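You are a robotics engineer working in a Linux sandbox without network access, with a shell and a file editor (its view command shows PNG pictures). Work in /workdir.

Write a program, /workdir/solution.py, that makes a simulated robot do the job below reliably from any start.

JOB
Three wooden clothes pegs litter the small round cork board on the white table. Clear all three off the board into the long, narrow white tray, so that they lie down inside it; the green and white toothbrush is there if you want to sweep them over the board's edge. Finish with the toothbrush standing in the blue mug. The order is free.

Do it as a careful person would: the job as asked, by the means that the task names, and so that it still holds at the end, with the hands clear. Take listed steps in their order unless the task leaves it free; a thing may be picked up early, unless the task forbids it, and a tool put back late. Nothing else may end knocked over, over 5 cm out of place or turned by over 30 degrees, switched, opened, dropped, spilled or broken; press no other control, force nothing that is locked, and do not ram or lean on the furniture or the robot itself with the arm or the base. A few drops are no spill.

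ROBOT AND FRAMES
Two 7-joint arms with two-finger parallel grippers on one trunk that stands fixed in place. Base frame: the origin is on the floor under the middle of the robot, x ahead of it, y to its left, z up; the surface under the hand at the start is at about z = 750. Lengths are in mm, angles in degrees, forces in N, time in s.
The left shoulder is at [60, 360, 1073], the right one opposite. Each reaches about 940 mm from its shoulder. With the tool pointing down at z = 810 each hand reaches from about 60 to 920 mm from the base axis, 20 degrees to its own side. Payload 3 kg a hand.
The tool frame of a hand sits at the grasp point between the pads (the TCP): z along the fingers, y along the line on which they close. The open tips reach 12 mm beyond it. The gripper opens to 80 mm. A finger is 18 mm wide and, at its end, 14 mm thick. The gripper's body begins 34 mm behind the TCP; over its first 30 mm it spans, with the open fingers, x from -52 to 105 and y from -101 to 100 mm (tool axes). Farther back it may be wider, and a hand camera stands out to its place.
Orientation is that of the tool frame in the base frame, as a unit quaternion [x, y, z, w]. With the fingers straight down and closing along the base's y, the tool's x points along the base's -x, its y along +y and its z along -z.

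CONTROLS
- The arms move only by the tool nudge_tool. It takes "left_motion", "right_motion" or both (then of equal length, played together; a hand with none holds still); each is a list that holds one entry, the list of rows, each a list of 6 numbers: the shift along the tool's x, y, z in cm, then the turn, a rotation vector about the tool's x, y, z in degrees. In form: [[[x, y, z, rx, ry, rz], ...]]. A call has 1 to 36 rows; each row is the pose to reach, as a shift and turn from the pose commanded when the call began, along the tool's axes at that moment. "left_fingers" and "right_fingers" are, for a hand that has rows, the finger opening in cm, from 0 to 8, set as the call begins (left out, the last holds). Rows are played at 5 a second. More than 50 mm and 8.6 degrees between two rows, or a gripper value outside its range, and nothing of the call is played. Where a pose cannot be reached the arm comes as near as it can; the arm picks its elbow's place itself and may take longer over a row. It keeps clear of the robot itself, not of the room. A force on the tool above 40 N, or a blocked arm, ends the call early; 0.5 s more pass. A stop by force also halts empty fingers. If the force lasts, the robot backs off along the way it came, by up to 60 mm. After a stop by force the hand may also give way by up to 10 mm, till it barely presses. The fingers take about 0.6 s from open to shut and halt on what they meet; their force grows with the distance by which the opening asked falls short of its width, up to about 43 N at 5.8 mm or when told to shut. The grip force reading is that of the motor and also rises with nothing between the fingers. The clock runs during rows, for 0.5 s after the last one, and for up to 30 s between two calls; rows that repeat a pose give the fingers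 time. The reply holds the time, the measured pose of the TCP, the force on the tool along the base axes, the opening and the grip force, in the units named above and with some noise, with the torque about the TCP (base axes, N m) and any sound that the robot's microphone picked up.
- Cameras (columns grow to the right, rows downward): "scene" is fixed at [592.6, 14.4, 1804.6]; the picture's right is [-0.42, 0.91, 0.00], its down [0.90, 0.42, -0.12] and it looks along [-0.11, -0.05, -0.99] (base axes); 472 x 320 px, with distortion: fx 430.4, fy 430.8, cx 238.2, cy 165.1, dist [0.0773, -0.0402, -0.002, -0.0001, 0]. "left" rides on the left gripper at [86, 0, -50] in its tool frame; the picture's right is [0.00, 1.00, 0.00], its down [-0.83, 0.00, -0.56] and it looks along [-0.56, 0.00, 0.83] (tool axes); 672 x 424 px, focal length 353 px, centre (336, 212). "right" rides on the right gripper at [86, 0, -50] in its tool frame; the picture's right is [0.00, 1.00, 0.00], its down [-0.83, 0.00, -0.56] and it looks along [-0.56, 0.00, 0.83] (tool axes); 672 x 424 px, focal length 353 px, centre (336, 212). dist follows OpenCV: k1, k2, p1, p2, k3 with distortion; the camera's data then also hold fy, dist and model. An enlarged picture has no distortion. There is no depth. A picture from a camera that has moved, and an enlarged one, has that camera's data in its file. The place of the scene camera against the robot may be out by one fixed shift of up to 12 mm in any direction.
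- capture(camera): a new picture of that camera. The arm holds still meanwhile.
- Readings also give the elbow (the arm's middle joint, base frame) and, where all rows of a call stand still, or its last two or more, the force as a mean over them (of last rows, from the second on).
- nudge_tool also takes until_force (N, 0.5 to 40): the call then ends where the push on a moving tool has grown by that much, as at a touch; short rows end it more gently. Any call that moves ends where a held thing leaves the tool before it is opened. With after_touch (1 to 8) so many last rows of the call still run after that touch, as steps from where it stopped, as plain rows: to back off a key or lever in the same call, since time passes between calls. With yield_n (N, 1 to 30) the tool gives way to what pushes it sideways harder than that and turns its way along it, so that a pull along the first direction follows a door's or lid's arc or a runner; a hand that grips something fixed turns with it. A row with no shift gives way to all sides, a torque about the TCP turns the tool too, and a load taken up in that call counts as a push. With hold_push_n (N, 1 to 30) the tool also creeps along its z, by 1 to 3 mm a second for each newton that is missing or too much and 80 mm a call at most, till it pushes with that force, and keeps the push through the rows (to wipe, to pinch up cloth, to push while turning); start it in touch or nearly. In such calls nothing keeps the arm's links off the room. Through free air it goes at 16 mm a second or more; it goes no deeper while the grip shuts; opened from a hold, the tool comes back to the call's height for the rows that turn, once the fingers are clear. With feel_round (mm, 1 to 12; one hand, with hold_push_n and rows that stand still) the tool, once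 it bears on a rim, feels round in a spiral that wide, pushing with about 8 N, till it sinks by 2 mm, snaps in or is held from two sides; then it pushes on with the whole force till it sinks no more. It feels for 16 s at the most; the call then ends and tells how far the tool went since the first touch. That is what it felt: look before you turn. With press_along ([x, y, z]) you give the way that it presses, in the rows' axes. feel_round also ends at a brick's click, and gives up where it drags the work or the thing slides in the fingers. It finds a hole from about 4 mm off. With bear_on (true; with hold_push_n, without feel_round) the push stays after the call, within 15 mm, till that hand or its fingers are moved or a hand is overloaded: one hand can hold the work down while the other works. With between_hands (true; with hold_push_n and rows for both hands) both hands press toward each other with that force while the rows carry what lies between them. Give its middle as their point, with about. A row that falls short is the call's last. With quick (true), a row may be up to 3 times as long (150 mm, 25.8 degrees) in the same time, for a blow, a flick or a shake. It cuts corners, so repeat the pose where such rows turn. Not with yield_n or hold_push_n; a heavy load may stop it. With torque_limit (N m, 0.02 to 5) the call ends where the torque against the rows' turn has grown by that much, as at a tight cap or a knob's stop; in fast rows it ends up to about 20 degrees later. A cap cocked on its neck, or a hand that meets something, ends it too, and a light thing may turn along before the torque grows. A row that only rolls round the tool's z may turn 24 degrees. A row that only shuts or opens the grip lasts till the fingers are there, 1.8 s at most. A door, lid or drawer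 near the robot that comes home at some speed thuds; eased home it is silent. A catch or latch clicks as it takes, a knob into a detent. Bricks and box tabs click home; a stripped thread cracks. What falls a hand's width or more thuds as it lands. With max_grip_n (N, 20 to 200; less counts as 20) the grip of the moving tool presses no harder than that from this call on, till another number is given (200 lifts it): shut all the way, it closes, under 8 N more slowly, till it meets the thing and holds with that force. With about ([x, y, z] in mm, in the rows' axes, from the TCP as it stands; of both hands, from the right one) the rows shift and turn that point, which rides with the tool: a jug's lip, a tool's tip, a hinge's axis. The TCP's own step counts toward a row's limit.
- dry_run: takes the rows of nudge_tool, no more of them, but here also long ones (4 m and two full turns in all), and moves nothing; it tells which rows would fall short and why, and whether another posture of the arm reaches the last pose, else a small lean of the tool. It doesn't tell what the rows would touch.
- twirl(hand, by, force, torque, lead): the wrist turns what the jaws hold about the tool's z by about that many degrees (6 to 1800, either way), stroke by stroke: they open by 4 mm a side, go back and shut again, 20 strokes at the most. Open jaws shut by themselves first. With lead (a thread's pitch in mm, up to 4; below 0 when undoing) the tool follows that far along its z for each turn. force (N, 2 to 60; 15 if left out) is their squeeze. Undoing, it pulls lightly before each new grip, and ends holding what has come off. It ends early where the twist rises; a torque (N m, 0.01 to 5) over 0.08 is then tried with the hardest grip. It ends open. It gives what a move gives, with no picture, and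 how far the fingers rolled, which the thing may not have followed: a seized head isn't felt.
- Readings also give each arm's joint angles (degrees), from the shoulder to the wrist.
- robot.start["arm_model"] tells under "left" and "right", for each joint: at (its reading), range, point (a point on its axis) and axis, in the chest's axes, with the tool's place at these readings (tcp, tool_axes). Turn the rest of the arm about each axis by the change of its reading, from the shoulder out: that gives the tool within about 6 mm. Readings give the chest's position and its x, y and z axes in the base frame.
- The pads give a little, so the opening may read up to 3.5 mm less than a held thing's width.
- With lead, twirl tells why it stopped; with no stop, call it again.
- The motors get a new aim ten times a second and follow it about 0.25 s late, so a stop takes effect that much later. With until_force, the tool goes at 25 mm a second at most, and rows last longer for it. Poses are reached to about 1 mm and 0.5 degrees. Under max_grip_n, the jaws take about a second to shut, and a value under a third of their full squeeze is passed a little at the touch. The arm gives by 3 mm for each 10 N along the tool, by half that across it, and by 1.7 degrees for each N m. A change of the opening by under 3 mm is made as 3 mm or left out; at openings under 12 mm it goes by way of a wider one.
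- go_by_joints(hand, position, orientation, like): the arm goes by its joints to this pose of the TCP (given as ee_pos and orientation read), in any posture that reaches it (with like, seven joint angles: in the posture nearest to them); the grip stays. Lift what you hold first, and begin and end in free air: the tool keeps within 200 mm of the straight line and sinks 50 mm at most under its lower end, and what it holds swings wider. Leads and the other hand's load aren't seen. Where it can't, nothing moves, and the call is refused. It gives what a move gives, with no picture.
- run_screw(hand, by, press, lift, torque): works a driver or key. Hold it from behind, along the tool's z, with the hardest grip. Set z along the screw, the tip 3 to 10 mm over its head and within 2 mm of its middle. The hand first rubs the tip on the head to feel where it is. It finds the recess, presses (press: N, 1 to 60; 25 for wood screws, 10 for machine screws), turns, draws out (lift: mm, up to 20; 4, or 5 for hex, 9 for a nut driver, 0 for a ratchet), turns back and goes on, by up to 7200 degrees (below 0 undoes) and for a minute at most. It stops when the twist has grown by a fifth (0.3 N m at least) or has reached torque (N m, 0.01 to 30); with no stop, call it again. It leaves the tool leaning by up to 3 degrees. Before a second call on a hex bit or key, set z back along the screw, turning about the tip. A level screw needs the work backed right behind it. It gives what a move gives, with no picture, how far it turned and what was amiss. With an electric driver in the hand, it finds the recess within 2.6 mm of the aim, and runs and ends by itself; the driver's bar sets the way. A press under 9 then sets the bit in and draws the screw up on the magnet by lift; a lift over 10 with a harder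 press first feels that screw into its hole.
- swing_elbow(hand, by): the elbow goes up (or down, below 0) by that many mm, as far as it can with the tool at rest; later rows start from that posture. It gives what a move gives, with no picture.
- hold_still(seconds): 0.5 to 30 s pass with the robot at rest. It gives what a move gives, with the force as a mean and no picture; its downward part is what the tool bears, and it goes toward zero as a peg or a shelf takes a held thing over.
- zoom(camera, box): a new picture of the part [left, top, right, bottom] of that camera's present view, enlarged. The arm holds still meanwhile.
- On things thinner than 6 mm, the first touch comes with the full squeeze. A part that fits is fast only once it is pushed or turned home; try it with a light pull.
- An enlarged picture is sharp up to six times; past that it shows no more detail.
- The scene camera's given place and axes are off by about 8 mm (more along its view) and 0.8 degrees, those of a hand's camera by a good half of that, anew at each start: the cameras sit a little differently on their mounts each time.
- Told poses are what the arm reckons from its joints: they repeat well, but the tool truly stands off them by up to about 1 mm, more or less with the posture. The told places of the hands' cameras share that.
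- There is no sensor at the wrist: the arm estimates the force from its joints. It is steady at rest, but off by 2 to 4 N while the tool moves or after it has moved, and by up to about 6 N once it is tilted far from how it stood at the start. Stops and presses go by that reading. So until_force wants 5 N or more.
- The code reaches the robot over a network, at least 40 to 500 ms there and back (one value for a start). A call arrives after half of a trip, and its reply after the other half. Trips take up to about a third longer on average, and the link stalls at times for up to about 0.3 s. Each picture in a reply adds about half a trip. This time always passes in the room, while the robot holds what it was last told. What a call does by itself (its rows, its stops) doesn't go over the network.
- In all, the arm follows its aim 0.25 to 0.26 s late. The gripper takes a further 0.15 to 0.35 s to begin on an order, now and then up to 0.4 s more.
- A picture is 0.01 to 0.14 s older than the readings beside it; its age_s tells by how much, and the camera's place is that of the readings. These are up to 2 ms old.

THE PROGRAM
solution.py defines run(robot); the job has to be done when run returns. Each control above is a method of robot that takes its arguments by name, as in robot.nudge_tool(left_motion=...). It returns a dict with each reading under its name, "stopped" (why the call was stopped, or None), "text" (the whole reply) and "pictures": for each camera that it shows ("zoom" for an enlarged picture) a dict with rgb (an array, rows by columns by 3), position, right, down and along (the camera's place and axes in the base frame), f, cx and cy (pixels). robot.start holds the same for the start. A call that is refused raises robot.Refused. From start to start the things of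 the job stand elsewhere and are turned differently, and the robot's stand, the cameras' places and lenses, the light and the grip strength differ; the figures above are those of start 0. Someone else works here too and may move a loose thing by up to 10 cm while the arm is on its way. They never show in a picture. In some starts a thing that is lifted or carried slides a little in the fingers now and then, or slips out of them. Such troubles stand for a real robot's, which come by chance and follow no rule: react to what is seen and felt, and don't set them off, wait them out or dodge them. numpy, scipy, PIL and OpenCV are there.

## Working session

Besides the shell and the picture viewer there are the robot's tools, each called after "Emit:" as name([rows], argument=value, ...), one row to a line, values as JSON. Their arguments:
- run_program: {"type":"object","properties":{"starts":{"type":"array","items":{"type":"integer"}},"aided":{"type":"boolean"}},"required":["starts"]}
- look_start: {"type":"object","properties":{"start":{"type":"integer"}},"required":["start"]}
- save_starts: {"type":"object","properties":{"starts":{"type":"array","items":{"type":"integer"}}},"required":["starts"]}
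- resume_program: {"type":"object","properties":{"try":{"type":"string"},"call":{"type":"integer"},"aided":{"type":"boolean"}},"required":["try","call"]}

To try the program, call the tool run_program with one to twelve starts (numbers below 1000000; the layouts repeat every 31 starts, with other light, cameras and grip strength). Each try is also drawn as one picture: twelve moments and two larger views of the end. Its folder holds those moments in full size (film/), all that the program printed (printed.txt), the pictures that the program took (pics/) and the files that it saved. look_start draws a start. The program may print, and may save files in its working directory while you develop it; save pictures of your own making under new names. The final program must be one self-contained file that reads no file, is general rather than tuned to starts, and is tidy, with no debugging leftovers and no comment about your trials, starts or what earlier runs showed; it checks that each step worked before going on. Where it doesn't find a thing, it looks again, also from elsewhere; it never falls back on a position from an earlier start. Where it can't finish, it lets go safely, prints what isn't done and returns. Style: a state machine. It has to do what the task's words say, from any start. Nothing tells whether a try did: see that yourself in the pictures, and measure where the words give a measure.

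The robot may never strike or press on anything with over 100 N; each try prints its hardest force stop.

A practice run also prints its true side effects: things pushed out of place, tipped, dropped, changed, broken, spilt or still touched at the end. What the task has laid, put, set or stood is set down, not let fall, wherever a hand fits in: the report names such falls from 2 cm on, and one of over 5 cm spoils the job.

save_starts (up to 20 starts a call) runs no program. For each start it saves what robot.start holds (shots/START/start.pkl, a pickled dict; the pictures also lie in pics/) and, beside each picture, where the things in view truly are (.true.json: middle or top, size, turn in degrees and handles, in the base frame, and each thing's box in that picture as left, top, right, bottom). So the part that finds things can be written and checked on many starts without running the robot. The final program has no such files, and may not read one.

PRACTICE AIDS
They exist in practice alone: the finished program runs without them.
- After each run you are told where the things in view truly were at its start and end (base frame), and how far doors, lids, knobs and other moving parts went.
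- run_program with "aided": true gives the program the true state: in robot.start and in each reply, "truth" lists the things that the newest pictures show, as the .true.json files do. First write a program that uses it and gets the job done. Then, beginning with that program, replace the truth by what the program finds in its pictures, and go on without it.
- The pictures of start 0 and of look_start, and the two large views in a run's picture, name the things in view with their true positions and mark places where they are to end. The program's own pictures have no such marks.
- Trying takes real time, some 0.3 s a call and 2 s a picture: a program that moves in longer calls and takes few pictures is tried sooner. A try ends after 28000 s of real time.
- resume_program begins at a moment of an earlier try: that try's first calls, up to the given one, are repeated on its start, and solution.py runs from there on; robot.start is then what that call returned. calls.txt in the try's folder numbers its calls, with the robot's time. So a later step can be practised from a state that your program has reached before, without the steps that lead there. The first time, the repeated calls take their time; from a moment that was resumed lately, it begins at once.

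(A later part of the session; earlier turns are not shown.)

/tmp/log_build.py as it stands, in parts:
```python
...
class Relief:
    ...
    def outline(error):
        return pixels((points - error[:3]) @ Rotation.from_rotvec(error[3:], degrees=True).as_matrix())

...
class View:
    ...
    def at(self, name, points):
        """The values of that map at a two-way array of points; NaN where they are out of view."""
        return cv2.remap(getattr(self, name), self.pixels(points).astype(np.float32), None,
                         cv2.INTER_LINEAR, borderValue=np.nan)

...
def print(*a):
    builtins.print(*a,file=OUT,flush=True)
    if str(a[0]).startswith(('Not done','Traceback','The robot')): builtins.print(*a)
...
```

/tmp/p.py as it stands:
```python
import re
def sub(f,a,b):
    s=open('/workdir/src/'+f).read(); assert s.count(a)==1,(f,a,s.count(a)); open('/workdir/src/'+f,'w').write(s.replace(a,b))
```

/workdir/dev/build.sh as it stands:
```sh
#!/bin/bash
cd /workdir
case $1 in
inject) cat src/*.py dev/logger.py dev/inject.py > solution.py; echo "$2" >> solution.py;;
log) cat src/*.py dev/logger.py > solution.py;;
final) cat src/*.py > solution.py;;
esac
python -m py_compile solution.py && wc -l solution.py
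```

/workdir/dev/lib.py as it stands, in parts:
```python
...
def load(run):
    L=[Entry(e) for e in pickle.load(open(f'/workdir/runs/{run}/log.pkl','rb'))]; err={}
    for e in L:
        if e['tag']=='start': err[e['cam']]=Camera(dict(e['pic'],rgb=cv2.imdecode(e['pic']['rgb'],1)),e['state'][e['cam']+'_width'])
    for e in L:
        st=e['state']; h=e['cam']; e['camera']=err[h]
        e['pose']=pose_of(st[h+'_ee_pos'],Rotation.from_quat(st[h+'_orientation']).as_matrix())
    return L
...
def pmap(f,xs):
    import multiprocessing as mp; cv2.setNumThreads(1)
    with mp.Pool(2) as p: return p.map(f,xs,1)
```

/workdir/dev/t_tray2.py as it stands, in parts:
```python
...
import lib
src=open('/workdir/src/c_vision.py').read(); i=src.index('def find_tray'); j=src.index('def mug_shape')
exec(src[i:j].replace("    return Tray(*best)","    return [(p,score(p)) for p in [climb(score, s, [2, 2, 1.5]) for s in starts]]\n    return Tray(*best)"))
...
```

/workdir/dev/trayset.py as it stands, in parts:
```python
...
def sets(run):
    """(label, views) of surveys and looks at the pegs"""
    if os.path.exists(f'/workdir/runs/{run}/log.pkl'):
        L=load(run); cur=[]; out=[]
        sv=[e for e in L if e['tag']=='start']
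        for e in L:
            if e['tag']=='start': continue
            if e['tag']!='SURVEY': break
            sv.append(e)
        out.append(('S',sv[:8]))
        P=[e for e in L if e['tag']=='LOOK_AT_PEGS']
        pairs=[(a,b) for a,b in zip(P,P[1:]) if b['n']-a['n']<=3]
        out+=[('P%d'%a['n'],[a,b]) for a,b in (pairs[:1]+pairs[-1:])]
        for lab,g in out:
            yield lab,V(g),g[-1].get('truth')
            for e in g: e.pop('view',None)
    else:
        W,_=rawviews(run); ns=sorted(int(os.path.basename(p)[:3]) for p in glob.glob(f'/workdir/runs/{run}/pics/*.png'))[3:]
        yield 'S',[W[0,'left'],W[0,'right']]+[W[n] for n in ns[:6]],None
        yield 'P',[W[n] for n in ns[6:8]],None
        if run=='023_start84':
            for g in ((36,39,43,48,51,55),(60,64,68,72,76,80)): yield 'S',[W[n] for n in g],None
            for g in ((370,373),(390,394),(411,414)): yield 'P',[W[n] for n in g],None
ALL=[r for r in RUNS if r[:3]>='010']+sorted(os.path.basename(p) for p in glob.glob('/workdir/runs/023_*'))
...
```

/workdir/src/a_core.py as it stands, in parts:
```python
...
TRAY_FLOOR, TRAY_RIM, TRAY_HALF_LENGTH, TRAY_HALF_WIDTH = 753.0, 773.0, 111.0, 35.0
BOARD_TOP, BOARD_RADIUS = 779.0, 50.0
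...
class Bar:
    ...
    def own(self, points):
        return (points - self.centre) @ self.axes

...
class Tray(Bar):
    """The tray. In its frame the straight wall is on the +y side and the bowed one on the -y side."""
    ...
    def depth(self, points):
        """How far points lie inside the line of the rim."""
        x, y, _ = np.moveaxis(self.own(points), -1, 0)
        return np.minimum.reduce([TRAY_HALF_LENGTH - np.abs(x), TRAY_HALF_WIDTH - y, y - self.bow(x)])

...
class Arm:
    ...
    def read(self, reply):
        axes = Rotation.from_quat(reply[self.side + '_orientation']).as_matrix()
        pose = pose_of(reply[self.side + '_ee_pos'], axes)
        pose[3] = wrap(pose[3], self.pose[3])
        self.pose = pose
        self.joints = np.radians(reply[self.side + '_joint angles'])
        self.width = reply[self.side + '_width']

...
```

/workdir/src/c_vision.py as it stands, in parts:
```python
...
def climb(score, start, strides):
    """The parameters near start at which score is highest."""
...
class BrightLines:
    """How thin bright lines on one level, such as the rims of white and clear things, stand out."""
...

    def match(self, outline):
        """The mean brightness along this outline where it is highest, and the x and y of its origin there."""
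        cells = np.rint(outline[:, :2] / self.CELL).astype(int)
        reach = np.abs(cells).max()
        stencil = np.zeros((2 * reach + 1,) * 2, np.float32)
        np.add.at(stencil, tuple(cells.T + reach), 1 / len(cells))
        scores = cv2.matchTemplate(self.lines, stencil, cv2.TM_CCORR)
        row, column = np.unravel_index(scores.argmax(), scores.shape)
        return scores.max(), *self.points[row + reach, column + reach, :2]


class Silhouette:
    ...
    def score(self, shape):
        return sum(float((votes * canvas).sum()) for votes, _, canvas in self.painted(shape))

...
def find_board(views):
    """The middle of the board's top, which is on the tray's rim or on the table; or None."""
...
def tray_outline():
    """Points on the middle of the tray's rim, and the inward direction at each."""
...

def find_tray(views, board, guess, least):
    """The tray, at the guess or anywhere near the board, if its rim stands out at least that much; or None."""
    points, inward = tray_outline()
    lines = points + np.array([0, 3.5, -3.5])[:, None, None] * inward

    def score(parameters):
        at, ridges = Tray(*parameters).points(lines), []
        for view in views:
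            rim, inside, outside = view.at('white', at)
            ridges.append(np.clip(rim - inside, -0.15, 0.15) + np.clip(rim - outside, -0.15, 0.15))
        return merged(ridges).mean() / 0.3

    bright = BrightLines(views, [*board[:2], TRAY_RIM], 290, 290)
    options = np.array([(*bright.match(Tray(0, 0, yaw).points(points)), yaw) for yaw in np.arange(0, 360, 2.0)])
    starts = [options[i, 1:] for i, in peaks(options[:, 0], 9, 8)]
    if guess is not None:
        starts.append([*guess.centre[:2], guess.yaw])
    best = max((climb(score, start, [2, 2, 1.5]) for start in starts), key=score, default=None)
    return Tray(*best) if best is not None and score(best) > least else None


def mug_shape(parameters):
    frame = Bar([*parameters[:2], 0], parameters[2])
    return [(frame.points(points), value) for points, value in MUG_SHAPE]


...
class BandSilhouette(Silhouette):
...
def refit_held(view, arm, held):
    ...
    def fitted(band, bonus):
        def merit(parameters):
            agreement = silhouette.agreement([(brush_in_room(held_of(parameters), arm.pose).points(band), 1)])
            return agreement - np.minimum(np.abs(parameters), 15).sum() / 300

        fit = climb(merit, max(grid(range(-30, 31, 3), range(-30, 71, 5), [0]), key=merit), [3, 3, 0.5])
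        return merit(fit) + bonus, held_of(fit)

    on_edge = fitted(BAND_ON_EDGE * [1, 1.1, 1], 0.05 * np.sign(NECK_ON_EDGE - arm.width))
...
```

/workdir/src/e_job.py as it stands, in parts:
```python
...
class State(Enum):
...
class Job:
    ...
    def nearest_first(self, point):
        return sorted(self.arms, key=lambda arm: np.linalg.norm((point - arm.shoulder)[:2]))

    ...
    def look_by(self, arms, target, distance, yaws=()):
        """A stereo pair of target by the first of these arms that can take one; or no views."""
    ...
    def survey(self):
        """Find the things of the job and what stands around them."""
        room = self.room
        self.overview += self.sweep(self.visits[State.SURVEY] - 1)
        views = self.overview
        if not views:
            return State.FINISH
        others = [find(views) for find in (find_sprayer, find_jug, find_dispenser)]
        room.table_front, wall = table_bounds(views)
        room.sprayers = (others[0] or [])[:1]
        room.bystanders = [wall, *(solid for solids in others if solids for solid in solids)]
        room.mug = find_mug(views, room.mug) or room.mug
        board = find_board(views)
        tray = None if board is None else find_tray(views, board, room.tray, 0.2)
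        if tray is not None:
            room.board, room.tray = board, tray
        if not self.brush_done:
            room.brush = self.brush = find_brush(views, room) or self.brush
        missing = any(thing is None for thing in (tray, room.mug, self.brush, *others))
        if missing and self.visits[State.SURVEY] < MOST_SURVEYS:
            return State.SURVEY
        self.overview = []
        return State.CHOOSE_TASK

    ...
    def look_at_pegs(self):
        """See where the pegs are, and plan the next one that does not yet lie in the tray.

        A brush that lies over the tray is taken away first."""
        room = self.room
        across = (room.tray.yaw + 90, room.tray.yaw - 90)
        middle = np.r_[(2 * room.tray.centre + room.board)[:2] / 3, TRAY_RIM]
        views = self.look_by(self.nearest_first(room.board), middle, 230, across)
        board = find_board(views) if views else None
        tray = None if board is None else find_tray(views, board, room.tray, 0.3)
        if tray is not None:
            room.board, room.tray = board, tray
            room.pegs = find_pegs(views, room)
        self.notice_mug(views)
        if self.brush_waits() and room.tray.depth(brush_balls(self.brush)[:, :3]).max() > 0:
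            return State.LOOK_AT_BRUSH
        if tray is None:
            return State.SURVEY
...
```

```bash
cd /workdir/dev && cat > t_tray4.py <<'EOF'
import pickle,numpy as np
np.set_printoptions(suppress=True,linewidth=200,precision=2)
R=pickle.load(open('tray3.pkl','rb')); rows=[]
wrap=lambda a:(a+180)%360-180
for run,lab,b,C,T in R:
    # true: board at the usual place
    good=(np.hypot(C[:,10]+88,C[:,11]-11)<9)
    if T:
        good=(np.hypot(C[:,3]-T[0]['centre'][0],C[:,4]-T[0]['centre'][1])<8)&(abs(wrap(C[:,5]-T[0]['yaw']))<5)
    if not good.any():
        j=C[:,6].argmax(); print('no true',run,lab,b,C[j]); continue
    t=C[good][C[good][:,6].argmax()]
    far=(np.hypot(*(C[:,3:5]-t[3:5]).T)>10)|(abs(wrap(C[:,5]-t[5]))>8)
    F=C[far]
    m=lambda X:X[...,6]; mn=lambda X:np.minimum(X[...,7],X[...,8]); 
    rk=[C[good&(C[:,0]==k),1].min(initial=9) for k in (0,1)]
    on=F[F[:,12]>-15]
    rows.append((run,lab,rk,m(t),m(F).max(),mn(t),mn(F).max(),mn(on).max(initial=0),m(on).max(initial=0),t[7:10]))
for kind in 'SP':
    Q=[r for r in rows if r[1][0]==kind]; A=np.array([r[3:9] for r in Q]); print(kind,len(Q))
    print(' pct true mean',np.percentile(A[:,0],[0,2,10,50]),'false',np.percentile(A[:,1],[50,90,98,100]))
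    print(' pct true min ',np.percentile(A[:,2],[0,2,10,50]),'false',np.percentile(A[:,3],[50,90,98,100]),'false on',np.percentile(A[:,4],[50,90,98,100]),np.percentile(A[:,5],[50,90,98,100]))
    print(' ranks',np.bincount([int(r[2][0]) for r in Q]),np.bincount([int(r[2][1]) for r in Q]))
    for r in sorted(Q,key=lambda r:r[5]-r[6])[:10]: print('  ',r[0],r[1],np.array(r[2]),np.array(r[3:9]),r[9])
EOF
python t_tray4.py
```

```text
no true 011_start23 P81 [510.63 315.08 779.  ] [  0.     0.     1.47 498.43 218.   270.65   0.69   0.71   0.79   0.47 -96.93  13.3   14.07]
no true 014_start49 P81 [471.47 135.87 779.  ] [  1.     0.     1.12 561.01  96.29 343.66   0.71   0.74   0.79   0.5  -97.06  12.79  13.94]
no true 014_start54 P83 [509.01 314.92 779.  ] [  0.     0.     1.33 499.28 216.87 270.35   0.68   0.71   0.78   0.45 -97.99  10.32  13.01]
no true 023_start84 P [466.18 189.3  779.  ] [  1.     1.     0.55 386.25 143.19  90.27   0.31   0.53   0.25  -0.01  45.73 -80.15 -49.22]
no true 023_start84 S [464.33 188.88 779.  ] [   0.      1.      0.84  384.14  358.81   89.78    0.15    0.39    0.      0.   -169.61  -80.85 -101.95]
no true 023_start84 P [466.08 188.8  779.  ] [  1.     1.     0.55 386.24 144.79  90.22   0.32   0.58   0.23  -0.01  43.7  -80.   -48.73]
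S 105
 pct true mean [0.25 0.25 0.35 0.46] false [0.22 0.27 0.29 0.32]
 pct true min  [0.16 0.22 0.3  0.48] false [0.2  0.25 0.27 0.28] false on [0.19 0.25 0.27 0.28] [0.21 0.25 0.28 0.28]
 ranks [102   0   0   0   0   0   0   0   0   3] [104   1]
   010_start8 S [0. 0.] [0.25 0.18 0.16 0.15 0.15 0.18] [0.26 0.16 0.38]
   014_start54 S [0. 0.] [0.29 0.15 0.26 0.16 0.16 0.15] [0.26 0.35 0.21]
   022_start75 S [0. 0.] [0.38 0.23 0.32 0.21 0.21 0.23] [0.32 0.46 0.31]
   014_start50 S [0. 0.] [0.33 0.15 0.22 0.1  0.   0.  ] [0.22 0.42 0.38]
   023_start84 S [9. 1.] [0.3  0.25 0.24 0.12 0.01 0.03] [0.41 0.24 0.2 ]
   022_start79 S [0. 0.] [0.35 0.22 0.33 0.21 0.21 0.22] [0.36 0.33 0.36]
   022_start73 S [0. 0.] [0.29 0.14 0.24 0.11 0.11 0.14] [0.24 0.37 0.26]
   011_start61 S [0. 0.] [0.36 0.18 0.3  0.17 0.17 0.18] [0.43 0.3  0.33]
   011_start29 S [0. 0.] [0.36 0.21 0.33 0.19 0.19 0.21] [0.4  0.33 0.32]
   019_start63 S [0. 0.] [0.31 0.16 0.27 0.12 0.12 0.16] [0.28 0.27 0.43]
P 178
 pct true mean [0.57 0.59 0.61 0.67] false [0.29 0.31 0.33 0.4 ]
 pct true min  [0.53 0.56 0.59 0.68] false [0.26 0.33 0.35 0.36] false on [0.21 0.31 0.35 0.36] [0.22 0.3  0.32 0.33]
 ranks [178] [178]
   011_start22 P24 [0. 0.] [0.61 0.28 0.58 0.3  0.3  0.28] [0.58 0.7  0.49]
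   022_start79 P86 [0. 0.] [0.59 0.28 0.57 0.28 0.28 0.28] [0.57 0.66 0.5 ]
   012_start61 P23 [0. 0.] [0.59 0.28 0.55 0.25 0.25 0.26] [0.55 0.69 0.5 ]
   010_start7 P24 [0. 0.] [0.6  0.27 0.55 0.25 0.25 0.27] [0.55 0.7  0.49]
   013_start110 P568 [0. 0.] [0.58 0.28 0.56 0.25 0.25 0.28] [0.56 0.66 0.5 ]
   023_start84 P [0. 0.] [0.65 0.32 0.64 0.33 0.02 0.12] [0.64 0.76 0.48]
   011_start32 P24 [0. 0.] [0.62 0.27 0.55 0.24 0.24 0.27] [0.55 0.75 0.49]
   010_start11 P81 [0. 0.] [0.59 0.21 0.56 0.25 0.25 0.21] [0.56 0.68 0.47]
   010_start1 P375 [0. 0.] [0.62 0.26 0.62 0.3  0.18 0.19] [0.62 0.69 0.5 ]
   010_start9 P116 [0. 0.] [0.66 0.29 0.64 0.32 0.04 0.06] [0.64 0.77 0.48]
```

```bash
cd /workdir && cat > /tmp/e8.py <<'EOF'
exec(open('/tmp/p.py').read())
sub('c_vision.py','''    def match(self, outline):
        """The mean brightness along this outline where it is highest, and the x and y of its origin there."""
        cells = np.rint(outline[:, :2] / self.CELL).astype(int)
        reach = np.abs(cells).max()
        stencil = np.zeros((2 * reach + 1,) * 2, np.float32)
        np.add.at(stencil, tuple(cells.T + reach), 1 / len(cells))
        scores = cv2.matchTemplate(self.lines, stencil, cv2.TM_CCORR)
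''','''    def match(self, *parts):
        """Where an outline of these parts fits best: the mean brightness of its faintest part, and its x and y."""
        parts = [np.rint(part[:, :2] / self.CELL).astype(int) for part in parts]
        reach, scores = np.abs(np.concatenate(parts)).max(), np.inf
        for cells in parts:
            stencil = np.zeros((2 * reach + 1,) * 2, np.float32)
            np.add.at(stencil, tuple(cells.T + reach), 1 / len(cells))
            scores = np.minimum(scores, cv2.matchTemplate(self.lines, stencil, cv2.TM_CCORR))
''')
sub('c_vision.py','''    """The tray, at the guess or anywhere near the board, if its rim stands out at least that much; or None."""
    points, inward = tray_outline()
''','''    """The tray, at the guess or anywhere near the board, if its rim stands out at least that much; or None.

    The straight wall and the rest must both show, which an edge of the table does not; a raised board rests on it."""
    points, inward = tray_outline()
    straight = points[:, 1] == TRAY_HALF_WIDTH
''')
sub('c_vision.py','''    bright = BrightLines(views, [*board[:2], TRAY_RIM], 290, 290)
    options = np.array([(*bright.match(Tray(0, 0, yaw).points(points)), yaw) for yaw in np.arange(0, 360, 2.0)])
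''','''    def merit(parameters):
        return score(parameters) + 0.1 * (board[2] == BOARD_TOP and Tray(*parameters).depth(board) > -15)

    bright = BrightLines(views, [*board[:2], TRAY_RIM], 290, 290)
    outlines = {yaw: Tray(0, 0, yaw).points(points) for yaw in range(0, 360, 2)}
    options = np.array([(*bright.match(rim[straight], rim[~straight]), yaw) for yaw, rim in outlines.items()])
''')
sub('c_vision.py','''for start in starts), key=score, default=None)
    return Tray(*best) if best is not None and score(best) > least else None''','''for start in starts), key=merit, default=None)
    return Tray(*best) if best is not None and merit(best) > least else None''')
sub('e_job.py','find_tray(views, board, room.tray, 0.2)','find_tray(views, board, room.tray, 0.22)')
sub('e_job.py','find_tray(views, board, room.tray, 0.3)','find_tray(views, board, room.tray, 0.5)')
EOF
python /tmp/e8.py && cd dev && cat > t_tray5.py <<'EOF'
from trayset import *
src=open('/workdir/src/c_vision.py').read(); i=src.index('def find_tray'); j=src.index('def mug_shape')
exec(src[i:j].replace("    best = max(","    return sorted([(merit(p),*p) for p in [climb(score, s, [2, 2, 1.5]) for s in starts]])[::-1]\n    best = max("))
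def allsets(run):
    if not os.path.exists(f'/workdir/runs/{run}/log.pkl'): yield from sets(run); return
    L=load(run); out=[('S',[e for e in L if e['tag'] in('start','SURVEY')][:8])]
    S=[e for e in L if e['tag']=='SURVEY'][6:]
    out+=[('S2',S[k:k+6]) for k in range(0,len(S)-5,6)]
    P=[e for e in L if e['tag']=='LOOK_AT_PEGS']; k=0; G=[]
    while k+1<len(P):
        if P[k+1]['n']-P[k]['n']<=3:
            if not G or P[k]['n']-G[-1][1][1]['n']>4: G.append(('P%d'%P[k]['n'],P[k:k+2]))
            k+=2
        else: k+=1
    out+=G[1:-1][:6]
    for lab,g in out:
        yield lab,V(g),g[-1].get('truth')
        for e in g: e.pop('view',None)
def f(run):
    out=[]
    for lab,views,T in allsets(run):
        b=find_board(views)
        if b is None: out.append((run,lab,None)); continue
        C=np.array(find_tray(views,b,None,0)); t=C[0]; far=(np.hypot(*(C[:,1:3]-t[1:3]).T)>10)|(abs(wrap(C[:,3]-t[3]))>8)
        out.append((run,lab,t[0],C[far,0].max(initial=0),t[1:],Tray(*t[1:]).own(b)))
    return out
R=sum(pmap(f,ALL),[]); pickle.dump(R,open('tray5.pkl','wb')); np.set_printoptions(precision=2)
print('no board',[r[:2] for r in R if r[2] is None]); R=[r for r in R if r[2] is not None]
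for kind in 'SP':
    Q=[r for r in R if r[1][0]==kind]; A=np.array([r[2:4] for r in Q]); print(kind,len(Q),np.percentile(A[:,0],[0,2,10,50]),np.percentile(A[:,1],[50,90,98,100]))
    for r in sorted(Q,key=lambda r:r[2]-r[3])[:7]: print('  ',r[0],r[1],np.array(r[2:4]),*r[4:])
    print(' odd'); 
    for r in Q:
        if np.hypot(r[5][0]+88,r[5][1]-11)>14: print('  ',r[0],r[1],np.array(r[2:4]),*r[4:])
EOF
time python t_tray5.py
```

```text
no board []
S 108 [0.12 0.35 0.45 0.56] [0.31 0.36 0.38 0.39]
   023_start84 S [0.12 0.12] [306.17 361.53  -0.08] [ 158.4  -172.43  779.  ]
   010_start8 S [0.35 0.28] [593.63 129.61  95.33] [-88.94   8.88 779.  ]
   014_start54 S [0.34 0.25] [499.63 214.13 270.48] [-92.88  12.44 779.  ]
   022_start79 S [0.45 0.32] [621.38 -65.03  44.94] [-87.99   8.46 779.  ]
   019_start63 S [0.4  0.26] [547.89 101.13 267.76] [-87.86  14.71 779.  ]
   011_start29 S [0.46 0.31] [632.37 198.47 205.6 ] [-90.16   9.78 779.  ]
   022_start75 S [0.48 0.33] [614.37 -22.82  29.63] [-83.98   8.28 779.  ]
 odd
   021_start139 S2 [0.8  0.39] [596.87 209.12 270.53] [-109.99   20.8   779.  ]
   021_start139 S2 [0.73 0.35] [596.83 208.71 270.9 ] [-111.92   20.38  779.  ]
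   023_start84 S [0.12 0.12] [306.17 361.53  -0.08] [ 158.4  -172.43  779.  ]
P 289 [0.31 0.62 0.7  0.76] [0.32 0.39 0.42 0.43]
   023_start84 P [0.31 0.21] [386.25 143.19  90.27] [ 45.73 -80.15 779.  ]
   023_start84 P [0.32 0.21] [386.24 144.79  90.22] [ 43.7 -80.  779. ]
   012_start61 P131 [0.59 0.39] [671.77  18.3   86.39] [-88.85  11.2  779.  ]
   012_start33 P150 [0.55 0.31] [428.23 100.12 269.66] [-91.01  12.17 779.  ]
   012_start33 P162 [0.51 0.26] [427.38 100.61 270.21] [-90.31  13.48 779.  ]
   021_start127 P133 [0.7  0.42] [621.16 204.01 213.08] [-89.12  11.84 779.  ]
   021_start125 P170 [0.62 0.33] [549.62 104.9  267.11] [-83.88   8.75 779.  ]
 odd
   013_start110 P213 [0.81 0.36] [624.38 -65.63  45.49] [-102.17   30.42  779.  ]
   013_start95 P210 [0.85 0.28] [429.42 101.36 270.33] [-145.32   25.46  756.  ]
   013_start95 P223 [0.87 0.28] [430.02 100.5  270.46] [-144.67   25.36  756.  ]
   023_start84 P [0.31 0.21] [386.25 143.19  90.27] [ 45.73 -80.15 779.  ]
   023_start84 P [0.32 0.21] [386.24 144.79  90.22] [ 43.7 -80.  779. ]
real	2m43.827s
user	5m12.126s
sys	0m8.984s
```

```bash
cd /workdir && cat > /tmp/e9.py <<'EOF'
exec(open('/tmp/p.py').read())
sub('e_job.py','find_tray(views, board, room.tray, 0.5)','find_tray(views, board, room.tray, 0.45)')
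sub('e_job.py','''        board = find_board(views)
        tray = None if board is None else find_tray(views, board, room.tray, 0.22)
''','''        board, tray = find_board(views), None
        if board is not None:
            closer = self.look_by(self.nearest_first(board), board, 340) if self.visits[State.SURVEY] > 1 else []
            tray = find_tray(closer or views, board, room.tray, 0.22)
''')
sub('e_job.py','''"""Find the things of the job and what stands around them."""''','''"""Find the things of the job and what stands around them; from the second time on, the tray from closer by."""''')
EOF
python /tmp/e9.py && dev/build.sh log && cat >> solution.py <<'EOF'
_ft=find_tray; _calls=[0]
def find_tray(views,board,guess,least):
    _calls[0]+=1; t=_ft(views,board,guess,least)
    if _calls[0]==1:
        print('first tray',t and (t.centre,t.yaw))
        return None if int(board[0])%2 else Tray(board[0]-60,board[1]+170,270)
    return t
EOF
awk 'length>120 {print FILENAME": "FNR}' src/*.py; cat dev/tr.sh
```

```text
1945 solution.py
#!/bin/bash
# compact trace
for r in "$@"; do echo "== $r"; sed -E 's/ cpu [0-9.]+//; s/^ *([0-9]+) +[0-9]+s /\1 /; s/ w[0-9.]+ / /; s/ done False//; s/, /,/g; s/-> CHOOSE_TASK/./; s/ (left|right) \[[^]]*\]/ \1/; s/LOOK_AT_/L_/g; s/np.int64//' /workdir/runs/$r/trace.txt | awk '!/(PICK_PEG -> PLACE|PLACE_PEG \.|thud|SURVEY \. .* by|PICK_BRUSH -> L|L_MUG -> CHECK|CARRY_BRUSH -> STAND|STAND_BRUSH -> CHECK|FINISH ->)/' | cut -c1-200 | head -${N:-45}; done
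```

Emit:
run_program(starts=[84,54,8,33])

```text
start 84: the program ran to its end; ended at 307 s after 197 calls; force stops 0; side effects: none; picture: runs/024_start84/film.png
truly, at the start (base frame, mm): clothes peg middle [434.0, 186.0, 784.0], turned -91.0 degrees; drip tray middle [457.0, 100.0, 761.0], turned -90.0 degrees; clothes peg middle [490.0, 186.0, 784.0], turned -91.0 degrees; clothes peg middle [462.0, 186.0, 784.0], turned -91.0 degrees; old toothbrush middle [420.0, -110.0, 758.0], turned 56.0 degrees; mug middle [624.0, 40.0, 797.0], turned -104.0 degrees; spray bottle middle [524.0, -320.0, 885.0], turned -20.0 degrees; blue cold water paddle middle [900.0, 398.0, 950.0], turned to -0.0 degrees (shut 0.0, open 20.0); red hot water paddle middle [904.0, 500.0, 950.0], turned to -0.0 degrees (shut 0.0, open 20.0); measuring jug middle [528.0, -475.0, 822.0], turned -90.0 degrees; coaster middle [468.0, 188.0, 776.0], turned -91.0 degrees
truly, at the end (base frame, mm): clothes peg middle [444.0, 86.0, 758.0], turned -88.0 degrees; drip tray middle [456.0, 99.0, 761.0], turned -90.0 degrees; clothes peg middle [476.0, 75.0, 758.0], turned -90.0 degrees; clothes peg middle [459.0, 77.0, 758.0], turned -90.0 degrees; old toothbrush middle [627.0, 38.0, 838.0], turned -91.0 degrees; mug middle [624.0, 40.0, 797.0], turned -104.0 degrees; spray bottle trigger middle [489.0, -308.0, 975.0], turned to -0.0 degrees (shut 0.0, open 20.0); spray bottle middle [524.0, -320.0, 885.0], turned -20.0 degrees; measuring jug middle [528.0, -475.0, 822.0], turned -90.0 degrees; coaster middle [468.0, 188.0, 776.0], turned -91.0 degrees
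truly, parts that move: blue cold water paddle turns from 0 (shut) to 20 (open) degrees: -0 at the start, -0 to -0 on the way, -0 at the end; red hot water paddle turns from 0 (shut) to 20 (open) degrees: -0 at the start, -0 to -0 on the way, -0 at the end; spray bottle trigger turns from 0 (shut) to 20 (open) degrees: -0 at the start, -0 to -0 on the way, -0 at the end

start 54: the program ran to its end; ended at 257 s after 163 calls; force stops 0; side effects: none; picture: runs/024_start54/film.png
truly, at the start (base frame, mm): clothes peg middle [476.0, 304.0, 784.0], turned -91.0 degrees; drip tray middle [499.0, 218.0, 761.0], turned -90.0 degrees; clothes peg middle [532.0, 304.0, 784.0], turned -91.0 degrees; clothes peg middle [504.0, 304.0, 784.0], turned -91.0 degrees; old toothbrush middle [294.0, 129.0, 758.0], turned -60.0 degrees; mug middle [614.0, 130.0, 797.0], turned 70.0 degrees; spray bottle middle [565.0, -202.0, 885.0], turned -20.0 degrees; coaster middle [510.0, 306.0, 776.0], turned -91.0 degrees; blue cold water paddle middle [800.0, 348.0, 950.0], turned to -0.0 degrees (shut 0.0, open 20.0); dry dropping middle [661.0, 328.0, 752.0], turned -35.0 degrees
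truly, at the end (base frame, mm): clothes peg middle [485.0, 204.0, 758.0], turned -88.0 degrees; drip tray middle [499.0, 217.0, 761.0], turned -90.0 degrees; clothes peg middle [516.0, 196.0, 758.0], turned -89.0 degrees; clothes peg middle [500.0, 194.0, 758.0], turned -90.0 degrees; old toothbrush middle [614.0, 94.0, 838.0], turned -73.0 degrees; mug middle [614.0, 130.0, 797.0], turned 70.0 degrees; spray bottle trigger middle [530.0, -190.0, 975.0], turned to -0.0 degrees (shut 0.0, open 20.0); spray bottle middle [565.0, -202.0, 885.0], turned -20.0 degrees; measuring jug middle [570.0, -357.0, 822.0], turned -90.0 degrees; coaster middle [510.0, 306.0, 776.0], turned -91.0 degrees; dispenser plug middle [720.0, -625.0, 930.0], turned 180.0 degrees
truly, parts that move: blue cold water paddle turns from 0 (shut) to 20 (open) degrees: -0 at the start, -0 to -0 on the way, -0 at the end; red hot water paddle turns from 0 (shut) to 20 (open) degrees: -0 at the start, -0 to -0 on the way, -0 at the end; spray bottle trigger turns from 0 (shut) to 20 (open) degrees: -0 at the start, -0 to -0 on the way, -0 at the end

start 8: the program ran to its end; ended at 215 s after 147 calls; force stops 0; side effects: none; picture: runs/024_start8/film.png
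truly, at the start (base frame, mm): clothes peg middle [626.0, 44.0, 784.0], turned 94.0 degrees; drip tray middle [596.0, 129.0, 761.0], turned 95.0 degrees; clothes peg middle [570.0, 40.0, 784.0], turned 94.0 degrees; clothes peg middle [598.0, 42.0, 784.0], turned 94.0 degrees; old toothbrush middle [309.0, -191.0, 758.0], turned 88.0 degrees; mug middle [667.0, -102.0, 797.0], turned 44.0 degrees; spray bottle trigger middle [580.0, -264.0, 975.0], turned to -0.0 degrees (shut 0.0, open 20.0); spray bottle middle [615.0, -276.0, 885.0], turned -20.0 degrees; blue cold water paddle middle [850.0, 348.0, 950.0], turned to -0.0 degrees (shut 0.0, open 20.0); red hot water paddle middle [854.0, 451.0, 950.0], turned to -0.0 degrees (shut 0.0, open 20.0); measuring jug middle [620.0, -432.0, 822.0], turned -90.0 degrees; coaster middle [593.0, 39.0, 776.0], turned 94.0 degrees; water dispenser middle [990.0, 397.0, 942.0], turned -92.0 degrees
truly, at the end (base frame, mm): clothes peg middle [610.0, 145.0, 758.0], turned 98.0 degrees; drip tray middle [597.0, 129.0, 761.0], turned 95.0 degrees; clothes peg middle [576.0, 150.0, 758.0], turned 96.0 degrees; clothes peg middle [593.0, 151.0, 758.0], turned 96.0 degrees; old toothbrush middle [671.0, -126.0, 838.0], turned -28.0 degrees; mug middle [667.0, -102.0, 797.0], turned 45.0 degrees; spray bottle trigger middle [580.0, -264.0, 975.0], turned to -0.0 degrees (shut 0.0, open 20.0); spray bottle middle [615.0, -276.0, 885.0], turned -20.0 degrees; measuring jug middle [620.0, -432.0, 822.0], turned -90.0 degrees
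truly, parts that move: spray bottle trigger turns from 0 (shut) to 20 (open) degrees: -0 at the start, -0 to -0 on the way, -0 at the end; blue cold water paddle turns from 0 (shut) to 20 (open) degrees: -0 at the start, -0 to -0 on the way, -0 at the end; red hot water paddle turns from 0 (shut) to 20 (open) degrees: -0 at the start, -0 to -0 on the way, -0 at the end

start 33: the program ran to its end; ended at 293 s after 168 calls; force stops 0; side effects: none; picture: runs/024_start33/film.png
truly, at the start (base frame, mm): clothes peg middle [407.0, 186.0, 784.0], turned -91.0 degrees; drip tray middle [430.0, 100.0, 761.0], turned -90.0 degrees; clothes peg middle [463.0, 186.0, 784.0], turned -91.0 degrees; clothes peg middle [435.0, 186.0, 784.0], turned -91.0 degrees; old toothbrush middle [399.0, -161.0, 758.0], turned -93.0 degrees; mug middle [577.0, -143.0, 797.0], turned 139.0 degrees; spray bottle trigger middle [461.0, -308.0, 975.0], turned to -0.0 degrees (shut 0.0, open 20.0); spray bottle middle [496.0, -320.0, 885.0], turned -20.0 degrees; blue cold water paddle middle [850.0, 398.0, 950.0], turned to -0.0 degrees (shut 0.0, open 20.0); measuring jug middle [501.0, -475.0, 822.0], turned -90.0 degrees; red hot water paddle middle [854.0, 500.0, 950.0], turned to -0.0 degrees (shut 0.0, open 20.0); coaster middle [441.0, 188.0, 776.0], turned -91.0 degrees
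truly, at the end (base frame, mm): clothes peg middle [416.0, 85.0, 758.0], turned -88.0 degrees; drip tray middle [430.0, 100.0, 761.0], turned -90.0 degrees; clothes peg middle [449.0, 77.0, 758.0], turned -90.0 degrees; clothes peg middle [434.0, 73.0, 758.0], turned -88.0 degrees; old toothbrush middle [576.0, -142.0, 838.0], turned 136.0 degrees; mug middle [578.0, -143.0, 797.0], turned 139.0 degrees; spray bottle trigger middle [461.0, -308.0, 975.0], turned to -0.0 degrees (shut 0.0, open 20.0); spray bottle middle [496.0, -320.0, 885.0], turned -20.0 degrees; measuring jug middle [501.0, -475.0, 822.0], turned -90.0 degrees; coaster middle [441.0, 189.0, 776.0], turned -91.0 degrees; dispenser plug middle [770.0, -575.0, 930.0], turned 180.0 degrees
truly, parts that move: spray bottle trigger turns from 0 (shut) to 20 (open) degrees: -0 at the start, -0 to -0 on the way, -0 at the end; blue cold water paddle turns from 0 (shut) to 20 (open) degrees: -0 at the start, -0 to -0 on the way, -0 at the end; red hot water paddle turns from 0 (shut) to 20 (open) degrees: -0 at the start, -0 to -0 on the way, -0 at the end
```

```bash
cd /workdir && for r in 84 54 8 33; do echo == $r; cut -c1-330 runs/024_start$r/trace.txt | head -7; done; dev/build.sh log
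```

```text
== 84
first tray (array([455.83833856, 100.72335105,   0.        ]), 267.76827394119823)
  0     0s SURVEY -> CHOOSE_TASK right [481, -420, 1170, 0, -10, 0] w80.0 cpu 2.7 by [[600, -1086], [524, -322], [524, -322], [528, -460], [528, -460], [1033, 450], [883, 450]] front 348.0 mug [626, 58, 256] tray [404, 359, 270] brush [420, -110, 754, 54, 0]
 20    25s LOOK_AT_PEGS -> SURVEY left [442, 253, 922, 0, 25, 0] w80.0 cpu 0.9 tray [404, 359, 270] 
 27    35s SURVEY -> SURVEY left [457, 138, 1039, -23, 25, 0] w80.0 cpu 3.0 by [[600, -1084], [525, -321], [525, -321], [526, -462], [526, -462]] front 348.0 mug [627, 57, 255] tray [453, 102, 271] brush [420, -111, 754, 57, 0]
 53    69s SURVEY -> CHOOSE_TASK left [457, 138, 1040, -23, 25, 0] w80.0 cpu 4.1 by [[600, -1086], [524, -322], [524, -322], [528, -460], [528, -460], [1033, 450], [883, 450]] front 348.0 mug [626, 58, 255] tray [453, 102, 271] brush [420, -111, 754, 57, 0]
 79   102s LOOK_AT_PEGS -> PICK_PEG left [534, 180, 923, 1, 25, 0] w80.0 cpu 3.4 tray [454, 101, 270] 0[-86, -22, 784, -1, 0] 0[-85, 34, 784, -1, 0] 0[-85, 6, 784, -1, 0] (90, 0, 0, 0) fall 0
 85   110s PICK_PEG -> PLACE_PEG left [488, 186, 792, -1, 0, 0] w71.4 cpu 0.2 
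== 54
first tray None
  0     0s SURVEY -> SURVEY right [479, -420, 1169, 0, -10, 0] w79.9 cpu 2.6 by [[600, -1138], [564, -202], [564, -202], [568, -344], [568, -344], [945, 404], [795, 404]] front 252.0 mug [609, 114, 69] tray None brush [295, 130, 754, -61, 0]
 20    25s SURVEY -> CHOOSE_TASK left [591, 349, 1040, -6, 25, 0] w79.9 cpu 4.4 by [[600, -1138], [565, -203], [565, -203], [568, -345], [568, -345], [945, 404], [795, 404]] front 252.0 mug [609, 114, 69] tray [500, 218, 271] brush [296, 130, 754, -60, 0]
 47    64s LOOK_AT_PEGS -> PICK_PEG left [522, 198, 923, 0, 25, 0] w79.9 cpu 3.4 tray [500, 217, 271] 0[-87, -22, 784, -1, 0] 0[-86, 34, 784, -1, 0] 0[-87, 6, 784, -1, 0] (90, 0, 0, 0) fall 0
 53    71s PICK_PEG -> PLACE_PEG left [534, 304, 793, -1, 0, 0] w71.5 cpu 0.2 
 59    84s PLACE_PEG -> CHOOSE_TASK left [519, 196, 812, 1, 0, 0] w77.5 cpu 0.1 
 66   100s LOOK_AT_PEGS -> PICK_PEG left [581, 298, 922, 1, 25, 0] w77.5 cpu 3.3 tray [500, 218, 270] 0[22, 18, 758, 1, 0] 0[-87, -22, 784, -1, 0] 0[-86, 6, 784, -1, 0] (90, 0, 0, 0) fall 0
== 8
first tray (array([593.26281008, 129.5214001 ,   0.        ]), 95.00987856391413)
  0     0s SURVEY -> SURVEY right [480, -420, 1170, 0, -10, 0] w80.0 cpu 2.7 by [[600, -1132], [614, -275], [614, -275], [618, -417], [618, -417], [993, 402], [843, 402]] front 300.0 mug [652, -114, 44] tray None brush [311, -194, 754, 85, 0]
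 20    21s SURVEY -> CHOOSE_TASK left [500, 38, 1038, -31, 5, 0] w80.0 cpu 4.4 by [[600, -1132], [615, -275], [615, -275], [618, -417], [618, -417], [993, 402], [843, 402]] front 300.0 mug [653, -114, 44] tray [597, 129, 95] brush [309, -192, 754, 87, 0]
 47    55s LOOK_AT_PEGS -> PICK_PEG left [668, 157, 922, 6, 25, 0] w80.0 cpu 3.2 tray [597, 129, 95] 0[-87, -21, 784, -1, 0] 0[-87, 7, 784, -1, 0] 0[-86, 34, 784, -1, 0] (90, 0, 0, 0) fall 0
 53    63s PICK_PEG -> PLACE_PEG left [571, 40, 793, 4, 0, 0] w71.4 cpu 0.2 
 59    74s PLACE_PEG -> CHOOSE_TASK left [576, 149, 814, 6, 0, 0] w77.4 cpu 0.1 
 66    88s LOOK_AT_PEGS -> PICK_PEG left [618, 51, 923, 6, 25, 0] w77.4 cpu 2.8 tray [597, 129, 95] 0[22, 19, 758, 1, 0] 0[-87, -22, 784, -1, 0] 0[-87, 6, 784, -1, 0] (90, 0, 0, 0) fall 0
== 33
first tray (array([427.12252916,  99.85271581,   0.        ]), 270.2845435967862)
  0     0s SURVEY -> SURVEY right [481, -419, 1170, 0, -10, 0] w79.9 cpu 2.7 by [[600, -1082], [496, -322], [496, -322], [500, -459], [500, -459], [989, 448], [839, 448]] front 296.0 mug [590, -154, 498] tray None brush [397, -161, 754, -94, 0]
 20    24s SURVEY -> CHOOSE_TASK left [432, 136, 1039, -24, 25, 0] w79.9 cpu 4.4 by [[600, -1082], [495, -321], [495, -321], [500, -459], [500, -459], [989, 448], [839, 448]] front 298.0 mug [590, -154, 498] tray [427, 100, 271] brush [398, -161, 754, -93, 0]
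 47    65s LOOK_AT_PEGS -> PICK_PEG left [507, 179, 923, 1, 25, 0] w79.9 cpu 3.2 tray [429, 100, 270] 0[-87, -21, 784, -1, 0] 0[-87, 6, 784, -1, 0] 0[-86, 34, 784, -1, 0] (90, 0, 0, 0) fall 0
 53    73s PICK_PEG -> PLACE_PEG left [462, 186, 793, 0, 0, 0] w71.4 cpu 0.1 
 59    86s PLACE_PEG -> CHOOSE_TASK left [448, 78, 810, 0, 0, 0] w77.4 cpu 0.1 
 66   101s LOOK_AT_PEGS -> PICK_PEG left [510, 180, 922, 0, 25, 0] w77.4 cpu 3.1 tray [428, 99, 271] 0[23, 19, 758, -1, 0] 0[-87, -21, 784, -1, 0] 0[-87, 7, 784, -1, 0] (90, 0, 0, 0) fall 0
1945 solution.py
```

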